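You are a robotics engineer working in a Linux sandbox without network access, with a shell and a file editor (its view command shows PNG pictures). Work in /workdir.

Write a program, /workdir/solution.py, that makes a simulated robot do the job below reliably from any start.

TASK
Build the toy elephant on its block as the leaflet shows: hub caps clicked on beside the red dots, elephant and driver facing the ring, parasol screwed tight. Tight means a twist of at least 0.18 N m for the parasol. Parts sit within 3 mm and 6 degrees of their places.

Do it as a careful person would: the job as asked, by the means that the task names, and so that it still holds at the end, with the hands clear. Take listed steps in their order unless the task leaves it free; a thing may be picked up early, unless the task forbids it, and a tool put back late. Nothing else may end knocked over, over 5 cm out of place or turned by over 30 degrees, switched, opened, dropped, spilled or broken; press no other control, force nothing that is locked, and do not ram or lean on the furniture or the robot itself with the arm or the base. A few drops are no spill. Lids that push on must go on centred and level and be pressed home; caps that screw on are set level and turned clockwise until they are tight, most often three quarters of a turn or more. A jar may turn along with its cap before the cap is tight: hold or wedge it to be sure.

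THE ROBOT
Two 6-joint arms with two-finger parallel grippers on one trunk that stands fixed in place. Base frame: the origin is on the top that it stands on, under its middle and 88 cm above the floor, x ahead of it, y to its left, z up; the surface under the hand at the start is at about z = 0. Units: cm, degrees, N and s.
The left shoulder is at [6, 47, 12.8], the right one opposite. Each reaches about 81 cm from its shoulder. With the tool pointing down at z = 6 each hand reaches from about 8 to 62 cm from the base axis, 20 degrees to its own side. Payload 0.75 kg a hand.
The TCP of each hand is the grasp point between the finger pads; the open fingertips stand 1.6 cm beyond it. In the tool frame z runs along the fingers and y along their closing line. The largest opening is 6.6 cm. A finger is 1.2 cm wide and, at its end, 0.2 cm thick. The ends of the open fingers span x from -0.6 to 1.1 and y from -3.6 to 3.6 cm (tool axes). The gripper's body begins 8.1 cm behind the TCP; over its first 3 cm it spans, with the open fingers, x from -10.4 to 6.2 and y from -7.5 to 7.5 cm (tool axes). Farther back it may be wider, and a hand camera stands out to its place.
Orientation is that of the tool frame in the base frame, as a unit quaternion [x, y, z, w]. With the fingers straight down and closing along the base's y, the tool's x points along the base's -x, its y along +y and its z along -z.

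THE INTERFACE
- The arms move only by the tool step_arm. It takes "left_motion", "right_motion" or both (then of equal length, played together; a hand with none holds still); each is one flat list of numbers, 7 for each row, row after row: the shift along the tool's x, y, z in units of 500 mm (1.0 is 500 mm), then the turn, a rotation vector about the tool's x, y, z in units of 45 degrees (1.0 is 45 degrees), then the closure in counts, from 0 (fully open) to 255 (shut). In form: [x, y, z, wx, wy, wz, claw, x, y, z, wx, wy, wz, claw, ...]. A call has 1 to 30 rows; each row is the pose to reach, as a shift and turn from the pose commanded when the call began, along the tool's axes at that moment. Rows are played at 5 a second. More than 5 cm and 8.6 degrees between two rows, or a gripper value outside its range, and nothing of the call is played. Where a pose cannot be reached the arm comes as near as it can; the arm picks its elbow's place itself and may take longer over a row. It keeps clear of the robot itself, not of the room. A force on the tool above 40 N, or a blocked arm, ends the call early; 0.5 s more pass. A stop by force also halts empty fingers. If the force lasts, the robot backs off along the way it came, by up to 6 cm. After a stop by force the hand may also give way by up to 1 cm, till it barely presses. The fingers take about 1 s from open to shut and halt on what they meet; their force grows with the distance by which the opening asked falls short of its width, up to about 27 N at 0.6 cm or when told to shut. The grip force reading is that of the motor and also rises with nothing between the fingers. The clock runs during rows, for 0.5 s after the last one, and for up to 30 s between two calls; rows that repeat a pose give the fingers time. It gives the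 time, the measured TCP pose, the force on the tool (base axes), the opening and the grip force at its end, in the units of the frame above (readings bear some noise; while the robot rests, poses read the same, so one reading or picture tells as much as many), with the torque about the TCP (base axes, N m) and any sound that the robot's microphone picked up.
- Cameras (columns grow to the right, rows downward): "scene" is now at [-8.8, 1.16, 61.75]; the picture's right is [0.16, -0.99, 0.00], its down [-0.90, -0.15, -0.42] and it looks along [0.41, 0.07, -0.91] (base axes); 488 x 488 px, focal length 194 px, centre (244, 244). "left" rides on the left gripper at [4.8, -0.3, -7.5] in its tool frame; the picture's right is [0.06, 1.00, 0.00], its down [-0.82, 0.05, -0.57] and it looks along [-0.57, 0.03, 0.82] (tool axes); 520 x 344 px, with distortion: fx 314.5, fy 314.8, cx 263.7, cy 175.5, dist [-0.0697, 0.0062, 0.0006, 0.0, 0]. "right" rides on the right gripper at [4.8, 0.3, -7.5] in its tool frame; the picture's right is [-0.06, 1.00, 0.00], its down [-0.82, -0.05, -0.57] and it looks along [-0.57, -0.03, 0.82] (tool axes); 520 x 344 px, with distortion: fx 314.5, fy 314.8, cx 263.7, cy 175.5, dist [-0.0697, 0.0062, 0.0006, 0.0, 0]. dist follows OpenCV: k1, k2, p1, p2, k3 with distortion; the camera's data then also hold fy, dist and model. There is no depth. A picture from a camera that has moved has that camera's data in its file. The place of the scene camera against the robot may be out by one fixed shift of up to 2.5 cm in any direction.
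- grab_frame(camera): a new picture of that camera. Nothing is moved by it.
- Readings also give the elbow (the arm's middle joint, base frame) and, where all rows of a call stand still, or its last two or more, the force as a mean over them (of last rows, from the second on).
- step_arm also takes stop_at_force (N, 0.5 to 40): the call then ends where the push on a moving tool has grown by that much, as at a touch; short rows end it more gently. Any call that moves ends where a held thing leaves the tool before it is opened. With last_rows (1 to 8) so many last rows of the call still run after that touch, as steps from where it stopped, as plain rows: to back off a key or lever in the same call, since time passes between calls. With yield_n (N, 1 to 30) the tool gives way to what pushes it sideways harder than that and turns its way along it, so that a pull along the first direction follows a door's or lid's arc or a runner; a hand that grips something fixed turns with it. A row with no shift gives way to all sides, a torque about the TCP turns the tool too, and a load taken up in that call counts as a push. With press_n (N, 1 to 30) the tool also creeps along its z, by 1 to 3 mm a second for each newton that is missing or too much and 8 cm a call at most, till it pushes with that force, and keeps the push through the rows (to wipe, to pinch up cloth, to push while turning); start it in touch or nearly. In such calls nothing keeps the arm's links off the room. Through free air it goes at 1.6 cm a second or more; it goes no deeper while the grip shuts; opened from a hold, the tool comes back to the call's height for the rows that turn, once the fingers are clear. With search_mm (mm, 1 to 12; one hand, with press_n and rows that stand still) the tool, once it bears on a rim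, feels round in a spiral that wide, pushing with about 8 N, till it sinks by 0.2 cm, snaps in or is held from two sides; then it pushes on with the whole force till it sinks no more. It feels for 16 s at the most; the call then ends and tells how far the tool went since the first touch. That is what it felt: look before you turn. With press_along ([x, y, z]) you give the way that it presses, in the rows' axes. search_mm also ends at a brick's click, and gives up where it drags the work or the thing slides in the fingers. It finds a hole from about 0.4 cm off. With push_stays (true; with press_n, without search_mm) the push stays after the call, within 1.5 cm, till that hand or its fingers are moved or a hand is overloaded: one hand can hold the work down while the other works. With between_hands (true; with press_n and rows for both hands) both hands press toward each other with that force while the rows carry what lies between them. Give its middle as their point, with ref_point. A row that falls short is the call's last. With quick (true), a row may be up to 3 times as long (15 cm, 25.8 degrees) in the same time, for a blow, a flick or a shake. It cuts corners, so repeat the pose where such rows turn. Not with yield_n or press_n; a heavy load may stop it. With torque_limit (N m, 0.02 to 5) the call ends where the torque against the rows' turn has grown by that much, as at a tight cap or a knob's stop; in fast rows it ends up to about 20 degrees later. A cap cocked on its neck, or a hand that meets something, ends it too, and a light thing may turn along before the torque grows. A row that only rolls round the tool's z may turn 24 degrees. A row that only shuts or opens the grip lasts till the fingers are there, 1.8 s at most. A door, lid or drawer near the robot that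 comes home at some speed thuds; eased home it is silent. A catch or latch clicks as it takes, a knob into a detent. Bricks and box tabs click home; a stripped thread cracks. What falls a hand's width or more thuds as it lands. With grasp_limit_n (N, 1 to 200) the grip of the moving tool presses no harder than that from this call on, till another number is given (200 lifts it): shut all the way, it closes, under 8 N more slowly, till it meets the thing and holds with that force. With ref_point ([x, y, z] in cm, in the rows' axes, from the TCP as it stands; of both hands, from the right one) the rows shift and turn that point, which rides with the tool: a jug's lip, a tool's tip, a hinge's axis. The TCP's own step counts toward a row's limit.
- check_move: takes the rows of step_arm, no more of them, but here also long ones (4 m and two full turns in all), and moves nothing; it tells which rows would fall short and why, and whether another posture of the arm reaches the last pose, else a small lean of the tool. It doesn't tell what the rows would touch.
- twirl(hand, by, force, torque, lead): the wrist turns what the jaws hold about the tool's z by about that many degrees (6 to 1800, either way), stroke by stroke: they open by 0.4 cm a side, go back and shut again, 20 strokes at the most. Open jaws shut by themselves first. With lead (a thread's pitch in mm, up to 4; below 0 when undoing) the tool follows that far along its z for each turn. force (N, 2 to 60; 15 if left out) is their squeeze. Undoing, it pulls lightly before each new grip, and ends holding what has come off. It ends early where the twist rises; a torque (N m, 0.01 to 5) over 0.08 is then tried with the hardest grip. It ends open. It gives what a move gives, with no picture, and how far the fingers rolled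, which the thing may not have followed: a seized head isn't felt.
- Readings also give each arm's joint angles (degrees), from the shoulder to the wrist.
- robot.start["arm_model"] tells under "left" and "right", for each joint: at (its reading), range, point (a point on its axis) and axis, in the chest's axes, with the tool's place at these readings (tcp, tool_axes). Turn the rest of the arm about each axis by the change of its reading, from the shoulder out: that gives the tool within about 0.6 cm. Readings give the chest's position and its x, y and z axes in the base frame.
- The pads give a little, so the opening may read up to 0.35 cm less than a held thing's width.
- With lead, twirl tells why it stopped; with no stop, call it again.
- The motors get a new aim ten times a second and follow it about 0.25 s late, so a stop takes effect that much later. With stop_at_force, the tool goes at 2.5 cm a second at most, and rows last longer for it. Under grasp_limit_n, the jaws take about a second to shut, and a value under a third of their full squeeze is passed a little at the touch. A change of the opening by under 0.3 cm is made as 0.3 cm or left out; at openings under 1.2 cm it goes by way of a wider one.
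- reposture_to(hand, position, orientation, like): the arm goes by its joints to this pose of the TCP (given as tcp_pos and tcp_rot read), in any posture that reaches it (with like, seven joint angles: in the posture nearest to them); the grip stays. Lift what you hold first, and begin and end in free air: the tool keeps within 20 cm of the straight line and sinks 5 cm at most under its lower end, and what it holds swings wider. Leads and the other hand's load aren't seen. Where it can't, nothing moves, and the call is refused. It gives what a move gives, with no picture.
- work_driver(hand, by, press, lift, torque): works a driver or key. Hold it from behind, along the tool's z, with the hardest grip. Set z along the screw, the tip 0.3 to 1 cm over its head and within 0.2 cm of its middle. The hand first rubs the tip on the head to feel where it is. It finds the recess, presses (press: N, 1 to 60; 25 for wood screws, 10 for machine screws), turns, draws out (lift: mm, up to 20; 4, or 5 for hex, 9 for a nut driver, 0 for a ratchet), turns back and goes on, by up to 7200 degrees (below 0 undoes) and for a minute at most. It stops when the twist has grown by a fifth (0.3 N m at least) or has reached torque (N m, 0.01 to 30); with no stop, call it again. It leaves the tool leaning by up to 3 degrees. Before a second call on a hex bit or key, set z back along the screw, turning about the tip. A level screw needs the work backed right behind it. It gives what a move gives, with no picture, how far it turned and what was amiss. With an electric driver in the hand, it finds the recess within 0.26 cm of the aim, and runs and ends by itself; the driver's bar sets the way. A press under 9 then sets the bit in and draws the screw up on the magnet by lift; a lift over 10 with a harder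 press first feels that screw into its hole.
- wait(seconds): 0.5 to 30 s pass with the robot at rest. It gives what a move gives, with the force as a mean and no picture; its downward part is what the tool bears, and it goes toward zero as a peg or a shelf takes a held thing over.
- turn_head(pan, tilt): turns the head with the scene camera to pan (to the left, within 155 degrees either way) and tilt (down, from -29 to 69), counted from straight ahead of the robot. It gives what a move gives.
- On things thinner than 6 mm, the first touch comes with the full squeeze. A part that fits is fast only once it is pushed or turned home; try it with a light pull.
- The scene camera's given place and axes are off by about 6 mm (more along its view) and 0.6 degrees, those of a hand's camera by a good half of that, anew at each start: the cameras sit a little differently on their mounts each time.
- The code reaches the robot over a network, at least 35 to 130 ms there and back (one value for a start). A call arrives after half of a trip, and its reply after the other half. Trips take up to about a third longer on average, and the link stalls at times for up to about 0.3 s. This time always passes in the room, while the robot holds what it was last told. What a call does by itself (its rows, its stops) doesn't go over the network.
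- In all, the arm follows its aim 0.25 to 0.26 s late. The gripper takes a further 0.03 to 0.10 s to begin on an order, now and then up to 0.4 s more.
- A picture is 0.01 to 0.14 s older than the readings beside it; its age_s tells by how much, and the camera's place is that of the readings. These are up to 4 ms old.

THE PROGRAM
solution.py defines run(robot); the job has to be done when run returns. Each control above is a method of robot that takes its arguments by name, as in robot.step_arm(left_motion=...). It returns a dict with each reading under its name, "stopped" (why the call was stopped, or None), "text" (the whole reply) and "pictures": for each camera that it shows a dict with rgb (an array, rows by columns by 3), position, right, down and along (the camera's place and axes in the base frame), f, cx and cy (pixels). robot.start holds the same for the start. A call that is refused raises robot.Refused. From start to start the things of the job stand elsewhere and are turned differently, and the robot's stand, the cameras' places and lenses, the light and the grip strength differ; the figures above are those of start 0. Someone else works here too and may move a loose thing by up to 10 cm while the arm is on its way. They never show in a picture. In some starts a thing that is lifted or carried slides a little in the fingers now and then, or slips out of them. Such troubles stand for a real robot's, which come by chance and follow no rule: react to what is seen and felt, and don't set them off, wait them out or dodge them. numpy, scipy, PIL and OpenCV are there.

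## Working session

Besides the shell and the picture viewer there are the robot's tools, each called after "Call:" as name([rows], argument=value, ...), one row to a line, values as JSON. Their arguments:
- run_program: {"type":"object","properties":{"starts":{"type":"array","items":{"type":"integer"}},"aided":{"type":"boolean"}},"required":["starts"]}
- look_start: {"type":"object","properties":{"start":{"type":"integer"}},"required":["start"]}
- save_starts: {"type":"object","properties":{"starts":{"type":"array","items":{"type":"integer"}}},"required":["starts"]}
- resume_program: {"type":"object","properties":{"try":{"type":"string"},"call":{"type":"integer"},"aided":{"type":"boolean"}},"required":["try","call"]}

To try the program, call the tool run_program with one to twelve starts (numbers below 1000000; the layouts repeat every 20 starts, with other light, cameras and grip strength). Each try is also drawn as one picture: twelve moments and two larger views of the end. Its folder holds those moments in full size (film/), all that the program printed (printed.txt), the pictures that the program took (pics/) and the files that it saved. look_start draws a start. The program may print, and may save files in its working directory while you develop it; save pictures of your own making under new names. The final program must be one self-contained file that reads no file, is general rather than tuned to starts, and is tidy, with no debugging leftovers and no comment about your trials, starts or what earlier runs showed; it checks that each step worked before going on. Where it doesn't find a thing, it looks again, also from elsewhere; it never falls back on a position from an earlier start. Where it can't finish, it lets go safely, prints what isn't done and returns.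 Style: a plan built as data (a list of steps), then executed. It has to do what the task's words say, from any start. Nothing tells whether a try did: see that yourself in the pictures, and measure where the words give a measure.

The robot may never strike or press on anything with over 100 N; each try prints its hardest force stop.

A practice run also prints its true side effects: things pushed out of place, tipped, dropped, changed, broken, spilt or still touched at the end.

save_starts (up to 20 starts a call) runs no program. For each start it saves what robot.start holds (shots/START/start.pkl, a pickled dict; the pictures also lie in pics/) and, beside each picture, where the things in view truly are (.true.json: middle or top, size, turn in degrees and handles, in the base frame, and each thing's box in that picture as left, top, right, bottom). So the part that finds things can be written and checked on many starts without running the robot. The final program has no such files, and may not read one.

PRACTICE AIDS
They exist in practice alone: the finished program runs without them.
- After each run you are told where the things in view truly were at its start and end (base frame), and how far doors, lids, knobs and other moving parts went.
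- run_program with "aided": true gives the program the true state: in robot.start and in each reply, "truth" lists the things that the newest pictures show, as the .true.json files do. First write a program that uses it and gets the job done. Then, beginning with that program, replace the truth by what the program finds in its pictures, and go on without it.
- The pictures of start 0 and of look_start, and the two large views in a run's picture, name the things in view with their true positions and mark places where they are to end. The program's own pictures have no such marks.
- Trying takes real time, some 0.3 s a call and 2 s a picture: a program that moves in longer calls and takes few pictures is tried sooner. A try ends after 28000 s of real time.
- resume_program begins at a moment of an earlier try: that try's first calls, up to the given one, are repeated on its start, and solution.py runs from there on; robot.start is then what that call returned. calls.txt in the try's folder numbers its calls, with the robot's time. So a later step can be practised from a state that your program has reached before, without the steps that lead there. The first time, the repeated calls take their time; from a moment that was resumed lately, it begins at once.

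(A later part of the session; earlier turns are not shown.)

```bash
cd /workdir; cat src/j_handling.py src/i_grips.py
```

```text
# ---------------------------------------------------------------- taking things up and putting them down

SLIDE = spread_of(0.3, 6)
CREEP = spread_of(0.015, 0.15)
FIXTURES = ("rest", "rack", "holder")
LIFT = 4 * Z
Stop = namedtuple("Stop", "pose costs extra")
Relay = namedtuple("Relay", "cost hold pose")


def lane_solids():
    """The space beside the cart through which the axles, wheels and caps come."""
    return [box((-8.5, -11, -3.6), (8.5, 16, 0))]


class Handler:
    """Moves things about on the table."""

    def __init__(self, robot):
        self.scene = Scene()
        self.hands = [Hand(robot, self.scene, side) for side in SIDES]
        self.eyes = Eyes(robot, self.scene)

    def costs_at(self, thing, pose, way=LIFT, gap=PICK_GAP, but=()):
        return {hand: grip_costs(hand, thing, pose, way, gap, but) for hand in self.hands}

    def see(self, hand, thing):
        """Makes sure by a look that a thing still lies where it did."""
        slacks = {thing: spread_of(0.4, 5)}
        if thing.parent and thing.parent.name in FIXTURES:
            slacks[thing.parent] = spread_of((0.4, 0.4, 0.02), (0.1, 0.1, 3))
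        if self.eyes.look(hand, slacks).get(thing) is False:
            raise Trouble(f"the {thing.name} is not where it was")

    def watch(self, hand, observer=None):
        """Measures the held thing and all round it."""
        thing = hand.held
        if not hand.holds():
            raise Trouble(f"the {thing.name} has left the fingers")
        pads = apply(inv(thing.local), (0.3, 0, 1))
        self.scene.loosen(thing, spread_about(pads, CREEP))
        for viewer in filter(None, (hand, observer)):
            self.eyes.look(viewer, {thing: spread_about(pads, SLIDE)})
        thing.last_seen = thing.pose

    def approach(self, thing, hold):
        """Brings the open fingers round a thing."""
        hand, grip = hold.hand, hold.grip
        if hold.cost == np.inf:
            raise Trouble(f"no hand finds a grip on the {thing.name}")

        def tool(back=0.0):
            return thing.pose @ hold.turned @ grip.pose @ shift(0, 0, -back)

        hand.other.park()
        opening = hand.widest_opening(tool(2.2), grip.width, PICK_GAP, [thing])
        hand.travel_to(hand.joints_to(tool(STAND_OFF)), opening=opening)
        self.see(hand, thing)
        hand.settle(tool(2.2), within=0.3)
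        self.see(hand, thing)
        hand.grip(hand.widest_opening(tool(), grip.width, PICK_GAP, [thing]))
        hand.settle(tool(), within=0.2, pace=0.2)
        self.see(hand, thing)
        hand.settle(tool(), within=0.13, pace=0.2)

    def grasp(self, thing, hold):
        scene, hand, grip = self.scene, hold.hand, hold.grip
        self.approach(thing, hold)
        hand.grip(0)
        if abs(hand.opening - grip.width) > 0.45:
            raise Trouble(f"the fingers missed the {thing.name}")
        scene.attach(thing, hand.tool)
        hand.held, hand.width, thing.last_seen = thing, hand.opening, thing.pose
        middle, across = apply(hold.turned, grip.middle), thing.local[1, :3]
        scene.loosen(thing, spread_about(middle, spread_of(0.1, 2.5)))
        scene.constrain(hand.tool, thing, np.r_[across, np.radians(np.cross(middle, across))],
                        -apply(thing.local, middle)[1], 0.05)
        return hand

    def pick(self, thing, hold):
        hand = self.grasp(thing, hold)
        hand.glide(shift(LIFT) @ hand.tool.pose, 0.25)
        self.watch(hand)
        return hand

    def let_go(self, hand, base=None):
        """Opens the fingers and backs off; from then on the thing rides on this base."""
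        hand.relax()
        opening = hand.widest_opening(hand.tool.pose, hand.opening, 0.4, [])
        self.scene.attach(hand.held, base)
        hand.held = None
        hand.grip(opening)
        hand.glide(hand.tool.pose @ shift(0, 0, -STAND_OFF), 0.25)

    def best_turn(self, hand, pose, way):
        """Of the held thing's look-alike turns, the one with which it best comes to a pose."""
        thing = hand.held
        costs = hold_costs(hand, pose @ look_alikes(thing) @ inv(thing.local), hand.opening, way, [], least=-0.05)
        if costs.min() == np.inf:
            raise Trouble(f"the {hand.side} hand cannot bring the {thing.name} there in this grip")
        return look_alikes(thing)[costs.argmin()]

    def put_down(self, hand, pose):
        thing = hand.held
        pose = pose @ self.best_turn(hand, pose, LIFT)
        hand.travel_to(hand.joints_to(shift(0, 0, 3) @ pose @ inv(thing.local)))
        self.watch(hand)
        hand.settle(shift(0, 0, 0.6) @ pose @ inv(thing.local), within=0.2)
        hand.glide(shift(0, 0, -0.15) @ pose @ inv(thing.local), 0.1, free=False)
        self.let_go(hand)
        pose = shift(0, 0, -apply(thing.pose, thing.shape.vertices)[:, 2].min()) @ thing.pose
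        self.scene.reset(thing, None, pose, thing.on_table(pose, 0.5, 6) + spread_of(0.05, 2))
        self.see(hand, thing)

    def free_poses(self, thing, up):
        """Poses for a thing on the table, out of the way and with room round them, the most promising first."""
        spins = thing.kind.spins if abs(up[2]) == 1 else 1
        yaws = np.arange(0, 360 / spins, 30) if spins else [0]
        places = np.array(list(product(np.arange(6, 50, 3.0), np.arange(-39, 40, 3.0), [0])))
        bodies = self.scene.obstacles(self.scene.family(thing)) + [(shape_of(lane_solids), self.scene["cart"].pose)]
        field = room_among(bodies, places + 2 * Z, 0, 20)
        field[apply(inv(self.scene["leaflet"].pose), places)[:, 0] > -10] = 0
        reaches = np.array([norm(places - shoulder * (1, 1, 0), axis=1) for shoulder in SHOULDER.values()])
        worth = np.minimum(field - thing.shape.radius, 5) - 0.4 * np.maximum(reaches - 50, 0).max(0) \
            - 0.5 * np.maximum(28 - reaches, 0).max(0)
        taken, balls = [], shape_balls(thing.shape)
        for room, k in product((1.8, 1.0), np.argsort(-worth)):
            if field[k] > 3 and all(norm(places[k] - place) > 6 for place in taken):
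                poses = [shift(places[k]) @ rz(yaw) @ thing.resting(up) for yaw in yaws]
                poses = [pose for pose in poses if room_among(bodies, apply(pose, balls[:, :3]), 0, 3).min() > room]
                if poses:
                    taken.append(places[k])
                    yield poses

    def set_aside(self, hand):
        """Puts the held thing down at the first free place to which the hand can bring it."""
        thing = hand.held
        for up, drop in product([*thing.kind.ups, thing.pose[2, :3]], (0, 0.4, 1.0)):
            for pose in chain(*islice(self.free_poses(thing, up), 8)):
                tools = shift(0, 0, drop) @ pose @ look_alikes(thing) @ inv(thing.local)
                if hold_costs(hand, tools, hand.opening + PICK_GAP, LIFT, []).min() < 12:
                    return self.put_down(hand, shift(0, 0, drop) @ pose)
        raise Trouble(f"there is no place to put the {thing.name} down")

    def plan_relay(self, thing, pick_costs, place_costs):
        """Where to put a thing down so that it can be taken anew, for its place or for further stops on its way."""
        stops, best = [], Relay(np.inf, None, None)

        def onward(stop):
            return stop.extra + best_hold(thing, stop.costs, place_costs).cost

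        def by_way_of(stop):
            hold = best_hold(thing, pick_costs, stop.costs)
            return Relay(hold.cost + onward(stop), hold, stop.pose)

        for rank, up in enumerate(thing.kind.ups):
            for count, poses in enumerate(islice(self.free_poses(thing, up), 5 if rank else 14)):
                stops += [Stop(pose, self.costs_at(thing, pose), 2 * rank) for pose in poses]
                best = min(best, *map(by_way_of, stops[-len(poses):]), key=attrgetter("cost"))
                if best.cost < 2 + count + 2 * rank:
                    return best
        for _ in range(2):
            if stops and best.cost == np.inf:
                place_costs = {hand: np.hstack([stop.costs[hand] + onward(stop) for stop in stops])
                               for hand in self.hands}
                best = min(map(by_way_of, stops), key=attrgetter("cost"))
        return best

    def relay(self, thing, place_costs, unless=np.inf):
        """Puts a thing down where it can be taken in a better grip, unless that costs too much; tells if it did."""
        cost, hold, pose = self.plan_relay(thing, self.costs_at(thing, thing.pose), place_costs)
        if cost < unless:
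            self.put_down(self.pick(thing, hold), pose)
        return cost < unless

    def slide_aside(self, fixture, middles, radii):
        """Slides a fixture just clear of these balls, and never far from where it was found; tells if it could."""
        family = self.scene.family(fixture)
        others = self.scene.obstacles(family)
        own = np.vstack([apply(member.pose, shape_balls(member.shape)[:, :3]) for member in family])
        for length, way in product((1.5, 2.2, 2.9, 3.6, 4.2), np.c_[circle(16), np.zeros(16)]):
            move = shift(length * way - fixture.slid)
            if room_among([(member.shape, move @ member.pose) for member in family], middles, radii, 1).min() > 0.7 \
                    and room_among(others, apply(move, own), 0, 1).min() > 0.7:
                hold = best_hold(fixture, self.costs_at(fixture, fixture.pose, move[:3, 3], but=family))
                if hold.cost < np.inf:
                    hand, fixture.slid = self.grasp(fixture, hold), length * way
                    hand.glide(move @ hand.tool.pose, 0.15, free=False)
                    self.let_go(hand)
                    self.scene.loosen(fixture, spread_of((0.2, 0.2, 0.1), (1, 1, 2)))
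                    self.see(hand, fixture)
                    return True
        return False


# ---------------------------------------------------------------- ways to hold a part

# The fingers close on `middle` along the thing's y axis, turned about z by `facing`, or about x by `roll`. They
# touch it with one of the `pads` (x and z in the tool's frame), the first being best. The tool points along the
# thing's -z axis, turned likewise, and then leans about the closing line, at best by `lean`.
Pinch = namedtuple("Pinch", "middle facing width pads lean leans cost roll", defaults=[0, 0])
RIM_PADS, PADS = [(-0.05, 1.1), (0.05, 1.35)], [(0.3, 0.9), (0.3, 1.35)]
PINCHES = {
    "axle": [Pinch((0, 0, 0), 0, 4.76, RIM_PADS, -120, (-170, -80)), Pinch((0, 0, 0), 0, 4.76, RIM_PADS, 40, (30, 50)),
             *(Pinch((0, 0, 3.5), 0, 0.58, PADS[:1], lean, (lean - 10, lean + 10), 6) for lean in (60, -60))],
    "wheel": [Pinch((0, 0, 0), 0, 4.76, RIM_PADS, 60, (10, 90))],
    "cap": [Pinch((0, 0, 0.78), 0, 1.6, [(0.35, 1.33)], 60, (10, 120)),
            *(Pinch((0, 0, 0.77), 0, 1.53, [(0.35, 1.33)], 0, (0, 0), 3, roll) for roll in (90, -90))],
    "elephant": [*(Pinch((-0.3, 0, 5.5), facing, 4.92, [(0.3, 0.7)], 0, (-60, 60)) for facing in (0, 180)),
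                 *(Pinch((0.1, 0.65 * side, 5.64), 90 + 90 * way * side, 4.4, PADS[1:], 0, (-20, 20), 6, 90 * way)
                   for side in (1, -1) for way in (1, -1))],
    "saddle": [Pinch((0, 0, -1.6), 0, 5.6, PADS, -10, (-130, 130)),
               *(Pinch((0, y, 0), 90, 4.0, PADS[:1], 0, (-30, 30), 4 + abs(y)) for y in (-1, 0, 1)),
               *(Pinch((0, 2.1 * side, -0.5), 90, 4.0, PADS[:1], 45 * side, (-130, 130), 6) for side in (1, -1))],
    "seat": [Pinch((0, 0, 1.86), 0, 4.16, PADS, -10, (-140, 140)),
             Pinch((0, 0, 0.8), 0, 3.72, PADS[1:], 180, (120, 240), 4)],
    "driver": [*(Pinch((0, 0, 0.75), facing, 1.75, [(0.3, 1.3)], 0, (-110, 110), facing / 60) for facing in (0, 180)),
               *(Pinch((-0.35, 0, 0.65), facing, 2.37, [(0.3, 1.3)], 0, (-110, 110), 6) for facing in (90, 270)),
               *(Pinch((0, 0, 3.55), facing, 1.4, [(0.3, 1.25)], 0, (-90, 90), 5) for facing in range(0, 360, 15))],
    "parasol": [Pinch((0, 0, 5.2), 0, 4.8, PADS, -10, (-120, 120))],
    "rest": [Pinch((1.2, y, 2.5), facing, 1.78, PADS[:1], 0, (-30, 30)) for y in (-3.4, 3.4) for facing in (0, 180)],
    "rack": [Pinch((-3.2, 0, 1.5), facing, 2.36, PADS[1:], 0, (-30, 30)) for facing in (90, 270)],
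    "holder": [Pinch((0, 0, 1.3), 0, 6.0, PADS, 0, (-50, 50))],
}
Grip = namedtuple("Grip", "pose middle width cost")
Hold = namedtuple("Hold", "cost hand grip turned")
# How much wider than a thing the fingers are taken to be as they come to it.
PICK_GAP = 0.8


@lru_cache
def grips_of(thing):
    """The ways to hold a thing, each with the tool's pose in the thing's frame."""
    grips = [Grip(shift(pinch.middle) @ rz(pinch.facing) @ rx(pinch.roll) @ ry(lean) @ DOWN @ shift(-x, 0, -z),
                  np.array(pinch.middle, float), pinch.width, pinch.cost + abs(lean - pinch.lean) / 25 + 1.5 * rank)
             for pinch in PINCHES[thing.name.split()[-1]] for rank, (x, z) in enumerate(pinch.pads)
             for lean in range(pinch.leans[0], pinch.leans[1] + 1, 10)]
    return [grip for grip in grips for balls in [np.vstack([HAND_BALLS, finger_balls(grip.width + PICK_GAP)])]
            if (thing.shape.tree.query(apply(grip.pose, balls[:, :3]))[0] > balls[:, 3]).all()]


@lru_cache
def look_alikes(thing):
    """The turns that leave a thing looking the same."""
    turns = [rz(angle) for angle in np.arange(0, 360, 360 / (thing.kind.spins or 36))]
    return np.array(turns + [rx(180) @ turned for turned in turns if thing.name.endswith("wheel")])


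def passage(tools, way):
    """The poses that a tool passes at a thing: there, backed off from it, and along the thing's way out."""
    shares = np.linspace(0, 1, int(norm(way) / 2.5) + 2)[1:]
    return np.array([tools, tools @ shift(0, 0, -STAND_OFF), *(shift(way * share) @ tools for share in shares)])


def hold_costs(hand, tools, opening, way, but, least=0.12):
    """How awkward these tool poses are, with the fingers so far open, on a thing that comes or goes by some shift."""
    joints = hand.joints_to(passage(tools, way))
    costs = np.where(abs(joints - joints[0]).max((0, -1)) < 50, hand.awkwardness(joints).max(0), np.inf)
    room = np.ones(costs.shape)
    for stage in joints:
        left = (costs < np.inf) & (room > least)
        if left.any():
            rooms = hand.clearance(stage[left], min(opening, FULL_OPENING), but=but, most=1.0, alone=True)
            room[left] = np.minimum(room[left], rooms)
    return np.where(room > least, costs + 4 * (1 - room) ** 3, np.inf)


def grip_costs(hand, thing, pose, way, gap, but):
    """The cost of each grip on a thing at some pose, for each of the thing's look-alike turns."""
    grips = grips_of(thing)
    tools = pose @ look_alikes(thing) @ np.array([grip.pose for grip in grips])[:, None]
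    costs, widths = np.empty(tools.shape[:2]), np.array([grip.width for grip in grips])
    for width in set(widths):
        costs[widths == width] = hold_costs(hand, tools[widths == width], width + gap, way, [thing, *but])
    return costs


def best_hold(thing, pick_costs, place_costs=None):
    """The best hand and grip, given each hand's costs where the thing lies and where it is to go."""
    grips, holds = grips_of(thing), []
    for hand, costs in pick_costs.items():
        totals = costs.min(1) + [grip.cost for grip in grips] + (place_costs[hand].min(1) if place_costs else 0)
        best = totals.argmin()
        holds.append(Hold(totals[best], hand, grips[best], look_alikes(thing)[costs[best].argmin()]))
    return min(holds, key=lambda hold: hold.cost)
```

```bash
cd /workdir; cat src/g_hand.py
```

```text
# ---------------------------------------------------------------- moving a hand

FULL_OPENING, STAND_OFF = 6.6, 4.0
GRAZE = 0.15  # the fingertips may come nearer to the table than to all else
PARKED = np.array([0, -25, 100, 0, 105, 0.0])
STIFFNESS = np.array([300, 470, 640, 120, 150, 25])  # of the joints, in N cm for a degree
SWAY = spread_of(0.08, 0.2)
JITTER = spread_of(0.008, 0.04)
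# Balls round the gripper's body in the tool's frame: x, y, z and radius.
HAND_BALLS = np.array([*((0, y, -8.8, 2.9) for y in (-5.6, -2.8, 0, 2.8, 5.6)), (5.2, 0, -8.4, 1.9),
                       (-4.5, 0, -11.5, 3.0), (-8.4, 0, -12.0, 3.8), (0, 0, -13, 4.0), (0, 0, -17, 4.0),
                       (0, 0, -21, 4.8)])
# The robot keeps its grippers out of upright capsules round its mast and its arms' feet: x, y, top and radius.
KEEP_OUT = [(0, 0, 12, 5.6), (7.3, 47, 3.7, 11.5), (7.3, -47, 3.7, 11.5)]


class Trouble(Exception):
    """Something did not go as it should."""


class NoWay(Trouble):
    """No free way leads to a goal."""


@lru_cache(maxsize=64)
def finger_balls(opening):
    """Small balls along the edges of both fingers."""
    rings = finger_solids(opening)[0].vertices.reshape(-1, 4, 3)
    tip, root = rings[[0, 1], 2:], rings[[7, 2], 2:]
    shares = np.linspace(0, 1, 16) * np.linspace(0.4, 1, 16)
    rails = tip + (root - tip) * shares[:, None, None, None]
    points = np.concatenate([rails, rails.mean(1, keepdims=True)], 1).reshape(-1, 3)
    balls = np.vstack([np.c_[points, 0.03 * (1.6 - points[:, 2])],
                       *((x, opening / 2 + 1.7, -5.6, 1.5) for x in (-1.5, 1.5))])
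    return np.vstack([balls, balls * (1, -1, 1, 1)])


@lru_cache(maxsize=64)
def shape_balls(shape):
    """Balls strewn evenly over a shape."""
    size = shape.radius / 6
    _, first = np.unique(np.round(shape.skin[0] / size), axis=0, return_index=True)
    return np.c_[shape.skin[0][first], np.full(len(first), 0.1)]


def room_among(bodies, middles, radii, most):
    """The room between each ball and the nearest of these (shape, pose) pairs, up to `most`."""
    radii = np.broadcast_to(radii, middles.shape[:-1])
    room = np.full(radii.shape, float(most))
    low, high = middles.reshape(-1, 3).min(0), middles.reshape(-1, 3).max(0)
    for shape, pose in bodies:
        middle = apply(pose, shape.middle)
        if norm(middle - np.clip(middle, low, high)) < shape.radius + most + 5:
            points = apply(inv(pose), middles)
            near = norm(np.maximum(abs(points - shape.middle) - shape.half, 0), axis=-1) - radii < room
            distances = shape.tree.query(points[near], distance_upper_bound=most + 5, eps=0.1)[0]
            room[near] = np.minimum(room[near], distances - radii[near])
    return room


class Hand:
    """One arm with its gripper and camera."""

    def __init__(self, robot, scene, side):
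        self.robot, self.scene, self.side = robot, scene, side
        self.linkage = scene.add(Linkage(side), JOINT_OFFSETS)
        self.tool = scene.add(Node(parent=self.linkage), SWAY)
        mount = inv(self.read_pose(robot.start)) @ Picture(robot.start["pictures"][side]).read_pose
        self.camera = scene.add(Camera(side, mount, self.tool), spread_of((0.2, 0.2, 0.35), 0.25))
        self.linkage.joints = joints_for(side, self.read_pose(robot.start))
        self.take_reading(robot.start)
        self.aim, self.claw, self.held, self.width = self.joints, 0, None, 0
        self.mishaps = []
        # Friction leaves each joint this far from its aim after it has moved down, and after it has moved up.
        self.lag = np.array([(0.12, 2.0, 0.75, 0.15, 0.18, 0.17), (-0.1, 0.08, -0.02, -0.14, -0.19, -0.17)])
        scene.hands[side] = self

    @property
    def joints(self):
        return self.linkage.joints

    @property
    def fingers(self):
        return shape_of(finger_solids, self.opening)

    @property
    def other(self):
        return self.scene.hands[SIDES[1 - SIDES.index(self.side)]]

    def read_pose(self, reply):
        pose = shift(reply[f"{self.side}_tcp_pos"])
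        pose[:3, :3] = Rotation.from_quat(reply[f"{self.side}_tcp_rot"]).as_matrix()
        return pose

    def take_reading(self, reply):
        self.opening = reply[f"{self.side}_opening"]
        self.force, self.torque = np.array(reply[f"{self.side}_ft_force"]), np.array(reply[f"{self.side}_torque"])
        self.take_pose(self.read_pose(reply))

    def take_pose(self, read_pose):
        joints = joints_for(self.side, read_pose)
        self.scene.fade(self.tool, np.exp(-norm(joints - self.joints) / 120), SWAY)
        self.scene.loosen(self.tool, JITTER)
        self.linkage.joints = joints
        self.linkage.correct(0)

    def joints_to(self, pose):
        """The joint readings at which the tool truly has this pose, or these poses."""
        return joints_for(self.side, pose @ inv(self.tool.local)) - self.linkage.offsets

    def pose_at(self, joints):
        return tool_pose(self.side, joints + self.linkage.offsets) @ self.tool.local

    def call(self, method, **arguments):
        try:
            reply = getattr(self.robot, method)(**arguments)
        except self.robot.Refused as refusal:
            raise Trouble(f"the robot refused a move: {refusal}") from None
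        for hand in self.scene.hands.values():
            hand.take_reading(reply)
        self.reply = reply
        self.scene.sounds += str(reply.get("heard", ""))
        return reply

    def play(self, aims, **options):
        """Plays one row for each set of joint aims; tells whether the arm went through with them."""
        aims = np.vstack([spaced(self.side, np.array([self.aim, aims[0]]), 1.0, ease=False)[1:-1], aims])
        for first in range(0, len(aims), 30):
            poses = inv(tool_pose(self.side, self.aim)) @ tool_pose(self.side, aims[first:first + 30])
            rows = [(*twist_of(pose) / np.repeat([50, 45], 3), self.claw) for pose in poses]
            reply = self.call("step_arm", **{f"{self.side}_motion": np.ravel(rows).tolist()}, **options)
            self.aim = aims[first:first + 30][-1]
            if reply["stopped"] or any("reach" in key for key in reply):
                for hand in (self, self.other):
                    hand.take_aim(hand.joints)
                self.reply = reply
                return False
        return True

    def friction(self, joints):
        """The middle and the half width of the band in which the joints come to rest about their aims."""
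        reach = norm((tool_pose(self.side, joints) @ (0, 0, -13, 1))[..., :2] - SHOULDER[self.side][:2], axis=-1)
        scale = 1 + np.multiply.outer(reach / 37 - 1, (0, 1, 0, 0, 0, 0))
        return scale * self.lag.mean(0), scale * (self.lag[0] - self.lag[1]) / 2

    def take_aim(self, joints, **options):
        """Makes the arm's aim known, by sending it to these joint readings."""
        self.aim = joints - self.friction(joints)[0]
        pose = tool_pose(self.side, self.aim)
        try:
            self.call("reposture_to", hand=self.side, position=pose[:3, 3].tolist(),
                      orientation=Rotation.from_matrix(pose[:3, :3]).as_quat().tolist(), **options)
        except Trouble:
            self.aim = self.joints

    def relax(self):
        """Stops pushing."""
        aim = self.joints - self.friction(self.joints)[0]
        self.play(spaced(self.side, np.array([self.aim, aim]), 0.3)[1:])

    def follow(self, path, pace=1.0, free=True, force=np.zeros(3), **options):
        """Moves through joint readings, each joint aimed ahead by its friction and by its share of a force."""
        path = spaced(self.side, np.vstack([self.joints, path]), pace)
        ahead = np.minimum(np.arange(1, len(path)) + 1, len(path) - 1)
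        ways = np.tanh((path[ahead] - path[np.maximum(ahead - 4, 0)]) / (0.04, 0.04, 0.06, 0.12, 0.12, 0.12))
        torques = force @ self.pose_at(path[-1])[:3, :3] @ np.degrees(jacobian(self.side, path[-1])[:3])
        middle, half = self.friction(path)
        rests = path - middle + torques / STIFFNESS
        aims = rests + half * np.vstack([ways[0], ways])
        done = self.play([*aims, aims[-1], *([aims[-1], rests[-1]] if free else [])], **options)
        if done and free:
            misses = np.clip(self.joints - path[-1], -0.5, 0.5) * (abs(ways[-1]) > 0.9)
            self.lag += misses * np.where([ways[-1] < 0, ways[-1] > 0], 0.35, 0.12)
        return done

    def line_to(self, pose, start=None):
        """Joint readings along a straight way to a pose."""
        start = self.tool.pose if start is None else start
        step = twist_of(inv(start) @ pose)
        count = int(max(norm(step[:3]) / 0.5, norm(step[3:]) / 3)) + 1
        return self.joints_to(np.array([start @ nudge(step * (k + 1) / count) for k in range(count)]))

    def glide(self, pose, pace=0.3, **options):
        path = self.line_to(pose)
        if joint_room(path).min() < 0:
            raise Trouble(f"the {self.side} hand cannot reach there")
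        return self.follow(path, pace, **options)

    def error_at(self, pose, point):
        """How far a point of the tool, in cm, and the tool's axes, in degrees, are from a pose."""
        off = inv(self.tool.pose) @ pose
        return norm(apply(off, point) - point), norm(twist_of(off)[3:])

    def settle(self, pose, point=np.zeros(3), within=0.1, pace=0.3):
        """Goes straight to a pose and corrects until the readings agree."""
        for _ in range(4):
            distance, angle = self.error_at(pose, point)
            if distance < within and angle < 0.4 + 4 * within:
                break
            if not self.glide(pose, pace):
                raise Trouble(f"the {self.side} hand met something")
        if self.error_at(pose, point)[0] > 0.8:
            raise Trouble(f"the {self.side} hand does not get to its goal")

    def grip(self, opening, limit=200):
        self.claw = int(round(255 * (1 - np.clip(opening / FULL_OPENING, 0, 1))))
        self.play([self.aim] * 3, grasp_limit_n=limit)

    # ------------------------------------------------------------ keeping clear

    def balls(self, joints, opening, load):
        """Balls round the arm and its load at many joint readings: their middles, and their radii."""
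        links = link_poses(self.side, joints + self.linkage.offsets)
        tools = links[-1] @ self.tool.local
        balls = [HAND_BALLS, finger_balls(round(opening, 1))]
        if load:
            carried = shape_balls(load[0].shape)
            balls.append(np.c_[apply(load[1], carried[:, :3]), carried[:, 3]])
        balls = np.vstack(balls)
        middles = balls[:, :3] @ np.swapaxes(tools[:, :3, :3], 1, 2) + tools[:, None, :3, 3]
        elbow, wrist = links[2][:, None, :3, 3], links[4][:, None, :3, 3]
        forearm = elbow + (wrist - elbow) * np.linspace(0, 0.85, 6)[:, None]
        return np.concatenate([middles, forearm], 1), np.r_[balls[:, 3], np.full(6, 4.8)]

    def holds(self):
        return self.held is not None and abs(self.opening - self.width) < 0.5

    def load(self):
        return (self.held, self.held.local) if self.held else None

    def clearance(self, joints, opening=None, load=None, but=(), most=3.0, alone=False):
        """The room between the arm and all else at many joint readings; up to `most`, and negative out of reach."""
        joints = np.atleast_2d(joints)
        reached = joint_room(joints) >= 0
        middles, radii = self.balls(np.where(reached[:, None], joints, PARKED),
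                                    self.opening if opening is None else opening, load)
        room = np.minimum(np.minimum(middles[..., 2] + GRAZE, self.scene.wall - middles[..., 0]) - radii,
                          room_among(self.scene.obstacles([*but, self.held]), middles, radii, most))
        gripper = slice(len(HAND_BALLS) + len(finger_balls(0)))
        for *top, radius in KEEP_OUT:
            off = np.maximum(middles[:, gripper] - top, (-np.inf, -np.inf, 0))
            room[:, gripper] = np.minimum(room[:, gripper], norm(off, axis=-1) - radii[gripper] - radius)
        if not alone:
            others, other_radii = self.other.balls(self.other.joints[None], self.other.opening, None)
            for large in (other_radii > 1, other_radii <= 1):
                distances, nearest = cKDTree(others[0, large]).query(middles, k=[1, 2, 3], distance_upper_bound=15)
                gaps = (distances - np.r_[other_radii[large], 0][nearest]).min(2) - radii
                room = np.minimum(room, gaps - 1.0)
        return np.where(reached, room.min(1), -9)

    def awkwardness(self, joints):
        """The cost of postures: it grows near the joints' ends, near full stretch, and where things went wrong."""
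        room = np.nan_to_num(np.minimum(joints - JOINT_RANGE[:, 0], JOINT_RANGE[:, 1] - joints), nan=-1)
        cost = (np.maximum(1 - room / (6, 10, 36, 20, 18, 20), 0) ** 2 * (3, 3, 6, 3, 3, 3)).sum(-1)
        cost += 3 * sum(travel(joints, mishap) < 15 for mishap in self.mishaps)
        return np.where((room > (1, 3, 6, 3, 3, 3)).all(-1), cost, np.inf)

    def route(self, goal, margin=1.5):
        """A way through free air to these joint readings, as a list of such readings."""
        stops = [np.clip(self.joints, *JOINT_RANGE.T), goal, PARKED]
        for end in stops[:2]:
            pose = self.pose_at(end)
            inward = unit((SHOULDER[self.side] - pose[:3, 3]) * (1, 1, 0))
            ways = [*(Z * up + inward * back for up, back in ((4, 0), (9, 1), (15, 4), (22, 9), (5, 7), (12, 14))),
                    -5 * pose[:3, 2], -11 * pose[:3, 2]]
            stops += list(self.joints_to(np.array([shift(way) @ pose for way in ways])))
            stops += [end + (0, -lift, 0, 0, 0, 0) for lift in (12, 30)]
        stops = np.array(stops)
        rooms = self.clearance(stops, load=self.load())
        usable = [k for k in range(len(stops)) if k < 2 or rooms[k] > margin]
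        queue, reached = [(0.0, 0.0, [0])], set()
        while queue:
            _, length, way = heapq.heappop(queue)
            if way[-1] in reached or (len(way) > 1 and not self.is_clear(stops, rooms, way[-2:], margin)):
                continue
            if way[-1] == 1:
                return stops[way[1:]]
            reached.add(way[-1])
            for k in usable:
                if k not in reached:
                    total = length + travel(stops[way[-1]], stops[k]) + 5
                    heapq.heappush(queue, (total + travel(stops[k], goal), total, way + [k]))
        raise NoWay(f"the {self.side} hand finds no free way")

    def is_clear(self, stops, rooms, leg, margin):
        """Whether a leg keeps the margin, or near its ends at least the room that they have."""
        path = spaced(self.side, stops[leg], 0.3, ease=False)
        needed = np.full(len(path), float(margin))
        for end, steps in zip(leg, (np.arange(len(path)), np.arange(len(path))[::-1])):
            needed = np.minimum(needed, min(rooms[end] - 0.05, 0.7 * rooms[end]) + 0.12 * steps)
        return all((self.clearance(path[k::4], load=self.load(), most=margin + 0.1) >= needed[k::4]).all()
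                   for k in (2, 0, 1, 3) if k < len(path))

    def travel_to(self, joints, margin=1.5, opening=None):
        if opening and opening < self.opening - 0.3:
            self.grip(opening)
        if not self.follow(self.route(joints, margin), 0.75 if self.held else 1.0):
            raise Trouble(f"the {self.side} hand was stopped on its way")
        if opening and opening > self.opening + 0.3:
            self.grip(opening)

    def park(self):
        if abs(self.joints - PARKED).max() > 5:
            self.travel_to(PARKED)

    def retreat(self):
        """Opens the empty fingers and backs them out from wherever they are."""
        opening = self.widest_opening(self.tool.pose, self.opening, 0.4, [])
        if 0.3 < self.opening < opening - 0.3:
            self.grip(opening)
        back = self.tool.pose @ shift(0, 0, -STAND_OFF)
        here, there = self.clearance(self.joints_to(np.array([self.tool.pose, back])), most=1.5)
        if there > here + 0.1:
            with suppress(Trouble):
                self.glide(back, 0.25)
        self.park()

    def widest_opening(self, pose, width, least, but):
        """The widest opening round a part with which the fingers keep clear at a pose."""
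        gaps = np.array([least, 0.8, 1.2, 1.8, 2.6, 3.8, 6])
        openings = np.minimum(width + gaps, FULL_OPENING)
        rooms = np.array([self.clearance(self.joints_to(pose), wide, but=but, alone=True)[0] for wide in openings])
        clear = rooms > np.clip(rooms[0] - 0.04, np.where(gaps > 1.5, 0.25, -np.inf), 0.4)
        return openings[np.logical_and.accumulate(clear).sum() - 1]


def travel(joints, others):
    return norm((joints - others) * (1, 1, 0.8, 0.4, 0.4, 0.25), axis=-1)


def spaced(side, path, pace, ease=True):
    """A path of joint angles cut into rows; at pace 1 a row goes 3.2 cm or 6 degrees at the most."""
    counts = abs(np.diff(path, axis=0)).max(1).astype(int) + 1
    fine = np.vstack([path[:1], *(np.linspace(a, b, n + 1)[1:] for a, b, n in zip(path, path[1:], counts))])
    poses = tool_pose(side, fine)
    lengths = np.maximum(norm(np.diff(poses[:, :3, 3], axis=0), axis=1) / 3.2,
                         np.degrees(norm(np.diff(poses[:, :3, :3], axis=0), axis=(1, 2))) / np.sqrt(2) / 6)
    run = np.r_[0, np.cumsum(lengths + 1e-9)] / pace
    speeds = np.ones(int(run[-1]) + 1 + 2 * ease)
    if ease:
        speeds = np.minimum(speeds, 0.34 * np.minimum(np.arange(len(speeds)) + 1, len(speeds) - np.arange(len(speeds))))
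    marks = np.r_[0, np.cumsum(speeds)] / speeds.sum() * run[-1]
    return np.column_stack([np.interp(marks, run, column) for column in fine.T])
```

```bash
cd /workdir; cat src/d_vision.py; cat dev/unsettle.py dev/replay.py
```

```text
# ---------------------------------------------------------------- pictures

# Warmth, greenness and brightness against the table's: the mean, then the spread.
TINTS = {BRASS: ((0.62, 0.10, 0.45), (0.14, 0.04, 0.55)), WOOD: ((0.79, 0.08, 0.25), (0.09, 0.03, 0.5)),
         RED: ((1.2, -0.4, -0.1), (0.3, 0.14, 0.45)), GREEN: ((0.0, 0.45, -0.2), (0.22, 0.15, 0.45)),
         WHITE: ((0.35, 0.02, 0.8), (0.08, 0.03, 0.35)), BLACK: ((0.29, 0.01, -0.8), (0.08, 0.03, 0.3)),
         TABLE: ((0.02, 0.0, -0.05), (0.09, 0.03, 0.35))}
PASSES_FOR = {BRASS: {WOOD: 0.8, WHITE: 0.5}, WOOD: {BRASS: 0.7}, WHITE: {BRASS: 0.2}}


class Picture:
    """One camera picture with its lens and the camera's pose as the robot reads it."""

    def __init__(self, data):
        self.rgb = np.asarray(data["rgb"])
        self.height, self.width = self.rgb.shape[:2]
        self.focal = np.array([data["f"], data.get("fy", data["f"])])
        self.centre = np.array([data["cx"], data["cy"]])
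        self.dist = np.asarray(data.get("dist", np.zeros(5)), float)
        self.read_pose = frame(data["position"], data["along"], data["right"])
        self.smooth = cv2.GaussianBlur(self.rgb.astype(np.float32), (0, 0), 0.7)
        red, green, blue = cv2.split(cv2.log(self.smooth + 8))
        self.tint = np.stack([red - blue, green - (red + blue) / 2, (red + green + blue) / 3])
        self.table_tint = np.zeros(2)

    def project(self, points):
        """Pixels of points in the camera's frame."""
        xy = points[..., :2] / np.maximum(points[..., 2:], 0.1)
        x, y = xy[..., 0], xy[..., 1]
        r2 = np.minimum(x * x + y * y, 3.0)
        k1, k2, p1, p2, k3 = self.dist
        gain = 1 + r2 * (k1 + r2 * (k2 + r2 * k3))
        bent = np.stack([x * gain + 2 * p1 * x * y + p2 * (r2 + 2 * x * x),
                         y * gain + p1 * (r2 + 2 * y * y) + 2 * p2 * x * y], -1)
        return bent * self.focal + self.centre

    def rays(self, pixels):
        """Directions, in the camera's frame, that these pixels look along."""
        pixels = np.asarray(pixels, float)
        ray = np.concatenate([(pixels - self.centre) / self.focal, np.ones(pixels.shape[:-1] + (1,))], -1)
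        for _ in range(6):
            ray[..., :2] += (pixels - self.project(ray)) / self.focal
        return ray

    def inside(self, pixels, border=3):
        return ((pixels > border) & (pixels < np.array([self.width, self.height]) - 1 - border)).all(-1)

    def measure_table(self):
        """The hue of the table, which is the bluest large area before the robot."""
        pixels = np.mgrid[0:self.width:4, 0:self.height:4].reshape(2, -1).T
        ground = on_level(self.read_pose, self.rays(pixels), 0)
        pixels = pixels[(abs(ground[:, :2] - (30, 0)) < (25, 58)).all(1)]
        hues = self.tint[:2, pixels[:, 1], pixels[:, 0]].T
        return np.median(hues[hues[:, 0] < np.percentile(hues[:, 0], 15) + 0.12], axis=0)

    def table_area(self, camera):
        """The pixels whose rays end on the table."""
        pixels = np.mgrid[0:self.height, 0:self.width][::-1].transpose(1, 2, 0)[::4, ::4]
        area = (abs(on_level(camera, self.rays(pixels), 0)[..., :2] - (25, 0)) < (34, 66)).all(-1)
        if camera[2, 3] > 55:
            blue = cv2.erode(np.uint8(area & (self.likeness[TABLE, ::4, ::4] > 0.6)), np.ones((3, 3), np.uint8))
            _, labels, stats, _ = cv2.connectedComponentsWithStats(blue)
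            large = blue * (stats[labels, cv2.CC_STAT_AREA] > 0.2 * stats[1:, cv2.CC_STAT_AREA].max())
            area = cv2.dilate(cv2.fillConvexPoly(large, cv2.convexHull(cv2.findNonZero(large)), 1), None)
        return cv2.resize(np.uint8(area), (self.width, self.height), interpolation=cv2.INTER_NEAREST) > 0

    @cached_property
    def likeness(self):
        """For each colour, how much each pixel looks like it, from 0 to 1."""
        tint = self.tint - np.float32([*self.table_tint, 0])[:, None, None]
        table = (abs(tint[0]) < 0.1) & (abs(tint[1]) < 0.05)
        tint[2] -= np.median(tint[2][table] if table.sum() > 2000 else tint[2])
        odds = np.zeros((8, self.height, self.width), np.float32)
        for colour, (mean, spread) in TINTS.items():
            off = 1 + sum(((tint[k] - mean[k]) / spread[k]) ** 2 for k in range(3)) / 6
            odds[colour] = 1 / (off * off) ** 2
        odds /= odds.sum(0)
        likeness = odds.copy()
        for colour, others in PASSES_FOR.items():
            likeness[colour] += sum(odds[other] * share for other, share in others.items())
        return likeness


def on_level(camera, rays, height):
    """Where a camera's rays meet a level plane."""
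    ways = rays @ camera[:3, :3].T
    return camera[:3, 3] + ways * (height - camera[2, 3]) / np.minimum(ways[..., 2:], -1e-3)


def sample(image, pixels):
    pixels = np.asarray(pixels, np.float32)
    return cv2.remap(image, pixels[..., 0], pixels[..., 1], cv2.INTER_LINEAR, borderMode=cv2.BORDER_REPLICATE)


def covered(points, bodies, slack=0.06):
    """Which points (camera frame) lie behind a face of these (shape, pose) pairs."""
    hidden = np.zeros(len(points), bool)
    flat = points[:, :2] / points[:, 2:]
    for shape, pose in bodies:
        middle = apply(pose, shape.middle)
        beside = norm(np.cross(points, middle), axis=1) / norm(points, axis=1)
        near = np.flatnonzero((beside < shape.radius) & (points[:, 2] > middle[2] - shape.radius) & ~hidden)
        if not len(near):
            continue
        corners = apply(pose, shape.vertices)[shape.faces[shape.facing(inv(pose)[:3, 3])]]
        corners = corners[corners[..., 2].min(1) > 0.3]
        seen = corners[..., :2] / corners[..., 2:]
        low, high = seen.min(1), seen.max(1)
        u, v = flat[near, :1], flat[near, 1:]
        i, j = np.nonzero((u >= low[:, 0]) & (u <= high[:, 0]) & (v >= low[:, 1]) & (v <= high[:, 1]))
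        i = near[i]
        arms = seen[j] - flat[i, None]
        after, last = np.roll(arms, -1, 1), np.roll(arms, -2, 1)
        share = after[..., 0] * last[..., 1] - after[..., 1] * last[..., 0]
        share /= share.sum(1, keepdims=True) - 1e-18
        depth = 1 / np.maximum((share / corners[j, :, 2]).sum(1), 1e-9)
        hidden[i[(share > -1e-6).all(1) & (depth < points[i, 2] - slack)]] = True
    return hidden


def shadow(picture, bodies, margin, behind=np.inf):
    """The pixels that these (shape, pose) pairs take up, nearer than some distance."""
    mask = np.zeros((picture.height, picture.width), np.uint8)
    for shape, pose in bodies:
        points = apply(pose, shape.vertices)
        if norm(apply(pose, shape.middle)) < behind:
            faces = shape.faces[shape.facing(inv(pose)[:3, 3]) & (points[shape.faces, 2].min(1) > 0.3)]
            for corners in np.round(np.clip(picture.project(points), -3000, 3000)).astype(np.int32)[faces]:
                cv2.fillConvexPoly(mask, corners, 1)
    return cv2.dilate(mask, np.ones((2 * margin + 1,) * 2, np.uint8)) > 0


class Matcher:
    """Slides a shape's coloured silhouette over a picture, in cells of a few pixels."""

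    BORDER = 110

    def __init__(self, picture, shape, distance, taken):
        self.picture, self.shape = picture, shape
        self.cell = max(1, round(shape.radius / distance * picture.focal[0] / 24))
        self.colours = [c for c in np.unique(shape.face_colour) if c != HOLE]
        likeness = picture.likeness
        maps = [likeness[c] - likeness[TABLE] * 0.7 - 0.3 * (1 - likeness[BLACK]) * (1 - likeness[c])
                for c in self.colours] + [-likeness[self.colours].max(0)]
        scale = 1 / self.cell
        self.maps = [np.pad(cv2.resize(m * ~taken, None, fx=scale, fy=scale, interpolation=cv2.INTER_AREA), self.BORDER)
                     for m in maps]

    def slide(self, pose, reach):
        """The best match within so many pixels of a pose: its score, its score for each cell, and its pose."""
        points, colours = (part[:7000] for part in self.shape.skin)
        points = apply(pose, points)
        cells = np.round((self.picture.project(points) + 0.5) / self.cell - 0.5).astype(int)
        steps = min(int(reach / self.cell) + 1, 40)
        low, high = cells.min(0) - 3, cells.max(0) + 4
        (x0, y0), (x1, y1) = low + self.BORDER - steps, high + self.BORDER + steps
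        if points[:, 2].min() < 1 or min(x0, y0) < 0 or y1 > self.maps[0].shape[0] or x1 > self.maps[0].shape[1]:
            return -np.inf, -np.inf, pose
        far_first = np.argsort(-points[:, 2])
        labels = np.full((high - low)[::-1], TABLE)
        labels[tuple((cells - low)[far_first].T[::-1])] = colours[far_first]
        body = np.uint8(labels != TABLE)
        around = cv2.dilate(body, np.ones((5, 5), np.uint8)) - cv2.morphologyEx(body, cv2.MORPH_CLOSE, np.ones((2, 2)))
        stamps = [labels == c for c in self.colours] + [around * (labels == TABLE)]
        scores = sum(cv2.matchTemplate(m[y0:y1, x0:x1], np.float32(stamp), cv2.TM_CCORR)
                     for m, stamp in zip(self.maps, stamps))
        _, score, _, best = cv2.minMaxLoc(scores)
        middle = (low + high) / 2 * self.cell
        before, after = self.picture.rays([middle, middle + (np.array(best) - steps) * self.cell])
        return score, score / body.sum(), turn_onto(before, after) @ pose

    def slide_level(self, camera, pose, reach):
        """The best match for a pose in the base frame that keeps its height: its score in cm2, and its pose."""
        score, _, slid = self.slide(inv(camera) @ pose, reach)
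        middle, seen = apply(pose, self.shape.middle), apply(slid, self.shape.middle)
        return score * (self.cell * seen[2] / self.picture.focal[0]) ** 2, \
            shift(on_level(camera, seen, middle[2]) - middle) @ pose


Edges = namedtuple("Edges", "ends along points ways weights colours outline")


def edge_pixels(picture, edges, pose):
    """Where the edge points lie in the picture, and the edges' outward normals there."""
    pixels = picture.project(apply(pose, edges.points))
    way = picture.project(apply(pose, edges.points + edges.ways * 1e-3)) - pixels
    return pixels, np.c_[-way[:, 1], way[:, 0]] / np.maximum(norm(way, axis=1, keepdims=True), 1e-12)


def visible_edges(picture, shape, pose, others, spacing=3.0):
    """Points along the outline and the creases of a shape that the picture should show."""
    front = shape.facing(inv(pose)[:3, 3])[shape.edge_faces]
    outline = front[:, 0] != front[:, 1]
    chosen = np.flatnonzero((outline | (shape.sharp & front.all(1))) & (shape.edge_weight > 0))
    ends = np.where(front[chosen, :1], shape.edges[chosen], shape.edges[chosen, ::-1])
    corners = apply(pose, shape.vertices)
    lengths = norm(picture.project(corners[ends[:, 1]]) - picture.project(corners[ends[:, 0]]), axis=1)
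    run = np.r_[0, np.cumsum(np.minimum(lengths, 600) * (corners[ends, 2].min(1) > 0.5))]
    marks = np.arange(spacing / 2, run[-1], max(spacing, run[-1] / 1500))
    k = np.searchsorted(run, marks) - 1
    along = ((marks - run[k]) / (run[k + 1] - run[k]))[:, None]
    ends, chosen = ends[k], chosen[k]
    start, end = shape.vertices[ends.T]
    edges = Edges(ends, along, start + (end - start) * along, end - start,
                  shape.edge_weight[chosen] * np.where(outline[chosen], 1.0, 0.5),
                  shape.face_colour[shape.edge_faces[chosen, 0]], outline[chosen])
    pixels, normals = edge_pixels(picture, edges, pose)
    points = apply(pose, edges.points)
    outward = np.c_[normals * points[:, 2:] / picture.focal, np.zeros(len(points))]
    keep = picture.inside(pixels)
    keep[keep] = ~covered((points + outward * 0.3 * edges.outline[:, None])[keep], [(shape, pose), *others])
    beside = np.vstack([(points + outward * step)[keep] for step in (-2.5, 2.5)])
    keep[keep] = ~covered(beside, others, slack=0.5).reshape(2, -1).any(0)
    return Edges(*(field[keep] for field in edges))


def find_edges(picture, edges, pixels, normals, reach):
    """The picture's edges across each point: their offsets, how well they suit, and which side is brighter."""
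    steps = np.arange(-reach - 2.5, reach + 2.6, 0.5)
    line = pixels[:, None] + normals[:, None] * steps[:, None]
    aside = (normals[:, ::-1] * (1, -1))[:, None]
    colours = sum(sample(picture.smooth, line + aside * k) for k in (-1, 0, 1)) / 3
    own = np.zeros(line.shape[:2])
    for colour in np.unique(edges.colours):
        own[edges.colours == colour] = sample(picture.likeness[colour], line[edges.colours == colour])
    slope = colours[:, 4:-2] - colours[:, 2:-4]
    power = norm(slope, axis=2)
    before, middle, after = power[:, :-2], power[:, 1:-1], power[:, 2:]
    brighter = np.clip(slope[:, 1:-1].sum(2) / np.maximum(middle * 1.73, 1e-3), -1, 1)
    inner, outer = own[:, :-8], own[:, 8:]
    suits = np.where(edges.outline[:, None], (0.1 + 0.9 * inner) * (1 - 0.7 * outer),
                     0.1 + 0.5 * np.minimum(inner, outer))
    suits = np.where(edges.colours[:, None] == HOLE, np.clip(brighter, 0.03, 0.8), suits)
    strength = suits * middle ** 2 / (middle ** 2 + 10.0 ** 2) * (middle > before) * (middle >= after)
    best = np.argsort(-strength, axis=1)[:, :3 + reach // 4]
    before, middle, after, strength, brighter = (np.take_along_axis(v, best, 1)
                                                 for v in (before, middle, after, strength, brighter))
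    offsets = steps[best + 4] + 0.25 * (after - before) / np.maximum(2 * middle - before - after, 1e-3) * (strength > 0)
    return offsets, strength, brighter


"""unsettle.py runs: replays the poor looks with the present measure_all, and tells where the outcome differs"""
exec(open('/workdir/dev/replay.py').read())
import re
flag=[]
_u=Scene.unsettle
def u(self): _u(self); self.nodes[0].shaken=True
Scene.unsettle=u
for pat in sys.argv[1:]:
  for run in sorted(glob.glob(f'/workdir/runs/{pat}*')):
    n=0; t0=time.time()
    for l in open(run+'/log.txt'):
        m=re.match(r'\[(\d+) \d+\] look (\w+) (.*)cpu (\S+)',l)
        if not m: continue
        it={x[0]:(float(x[1]),int(x[2])) for x in re.findall(r'(\w+):([\d.]+)/(\d+)',m[3])}
        if sum(p*max(0.6-s,0) for s,p in it.values())<20: continue
        n+=1
        sc,L,R,eyes,cam,p,d=load(f'{run}/looks/{m[1]}.pkl'); eyes.picture=lambda c:p; sc.nodes[0].shaken=False
        eyes.finger_looks=dict.fromkeys(SIDES,4 if int(m[1])>30 else 0)
        seen=eyes.look(sc.hands[d['side']],{sc[k]:v for k,v in d['slacks'].items()})
        ch=[f"{t.name}:{it.get(k,(0,0))[0]:.2f}>{t.fit.share:.2f}/{t.fit.points}" for t in seen for k in [t.name.replace(' ','_')] if t.fit.points>50 and abs(t.fit.share-it.get(k,(0,0))[0])>0.12]
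        if sc.nodes[0].shaken or ch: print('  ',m[1],m[2][0],'SHAKEN' if sc.nodes[0].shaken else '',' '.join(ch),flush=True)
    print(run[14:],n,'%.0fs'%(time.time()-t0),flush=True)
"""offline copies of saved states"""
import sys; sys.path.insert(0,'/workdir/dev')
from lib import *
_h=open('/workdir/dev/hooks.py').read()
exec(_h[_h.index('def freeze'):_h.index('def wrap_method')])
class Fake:
    def __init__(s): s.start=pickle.load(open('/workdir/shots/0/start.pkl','rb'))
def world():
    r=Fake(); sc=Scene(); L,R=(Hand(r,sc,s) for s in SIDES); eyes=Eyes(r,sc)
    return sc,L,R,eyes
def load(path,which='before'):
    d=pickle.load(open(path,'rb')); sc,L,R,eyes=world()
    st=d[which]; thaw(sc,pickle.loads(st) if isinstance(st,bytes) else st)
    cam=eyes.head if d['side']=='scene' else sc.hands[d['side']].camera
    p=Picture(d['frame']); p.table_tint=cam.table_tint if cam.table_tint is not None else p.measure_table()
    if d['side']!='scene' and which=='before': sc.hands[d['side']].take_pose(p.read_pose@inv(cam.mount))
    return sc,L,R,eyes,cam,p,d
def builder(path):
    sc,L,R,eyes=world(); st=pickle.load(open(path,'rb')); thaw(sc,st['scene'])
    b=Builder.__new__(Builder); b.scene,b.hands,b.eyes=sc,[L,R],eyes; b.steps={s.part:s for s in PLAN}; b.done=set(st.get('done',()))
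    return b
def why(h,j,opening,but):
    m,r=h.balls(np.atleast_2d(j),opening,None); out={'table':m[0,:,2]-r}
    out['mast']=room_among([(shape_of(mast_solids),np.eye(4))],m,r,3)[0]
    for t in h.scene.things.values():
        if t.found and t not in but: out[t.name]=room_among([(t.shape,t.pose)],m,r,3)[0]
    n=min(out,key=lambda k:out[k].min()); k=out[n].argmin()
    return '%s %.2f ball %s r%.1f'%(n,out[n][k],apply(inv(h.pose_at(j)),m[0,k]).round(1),r[k])
```

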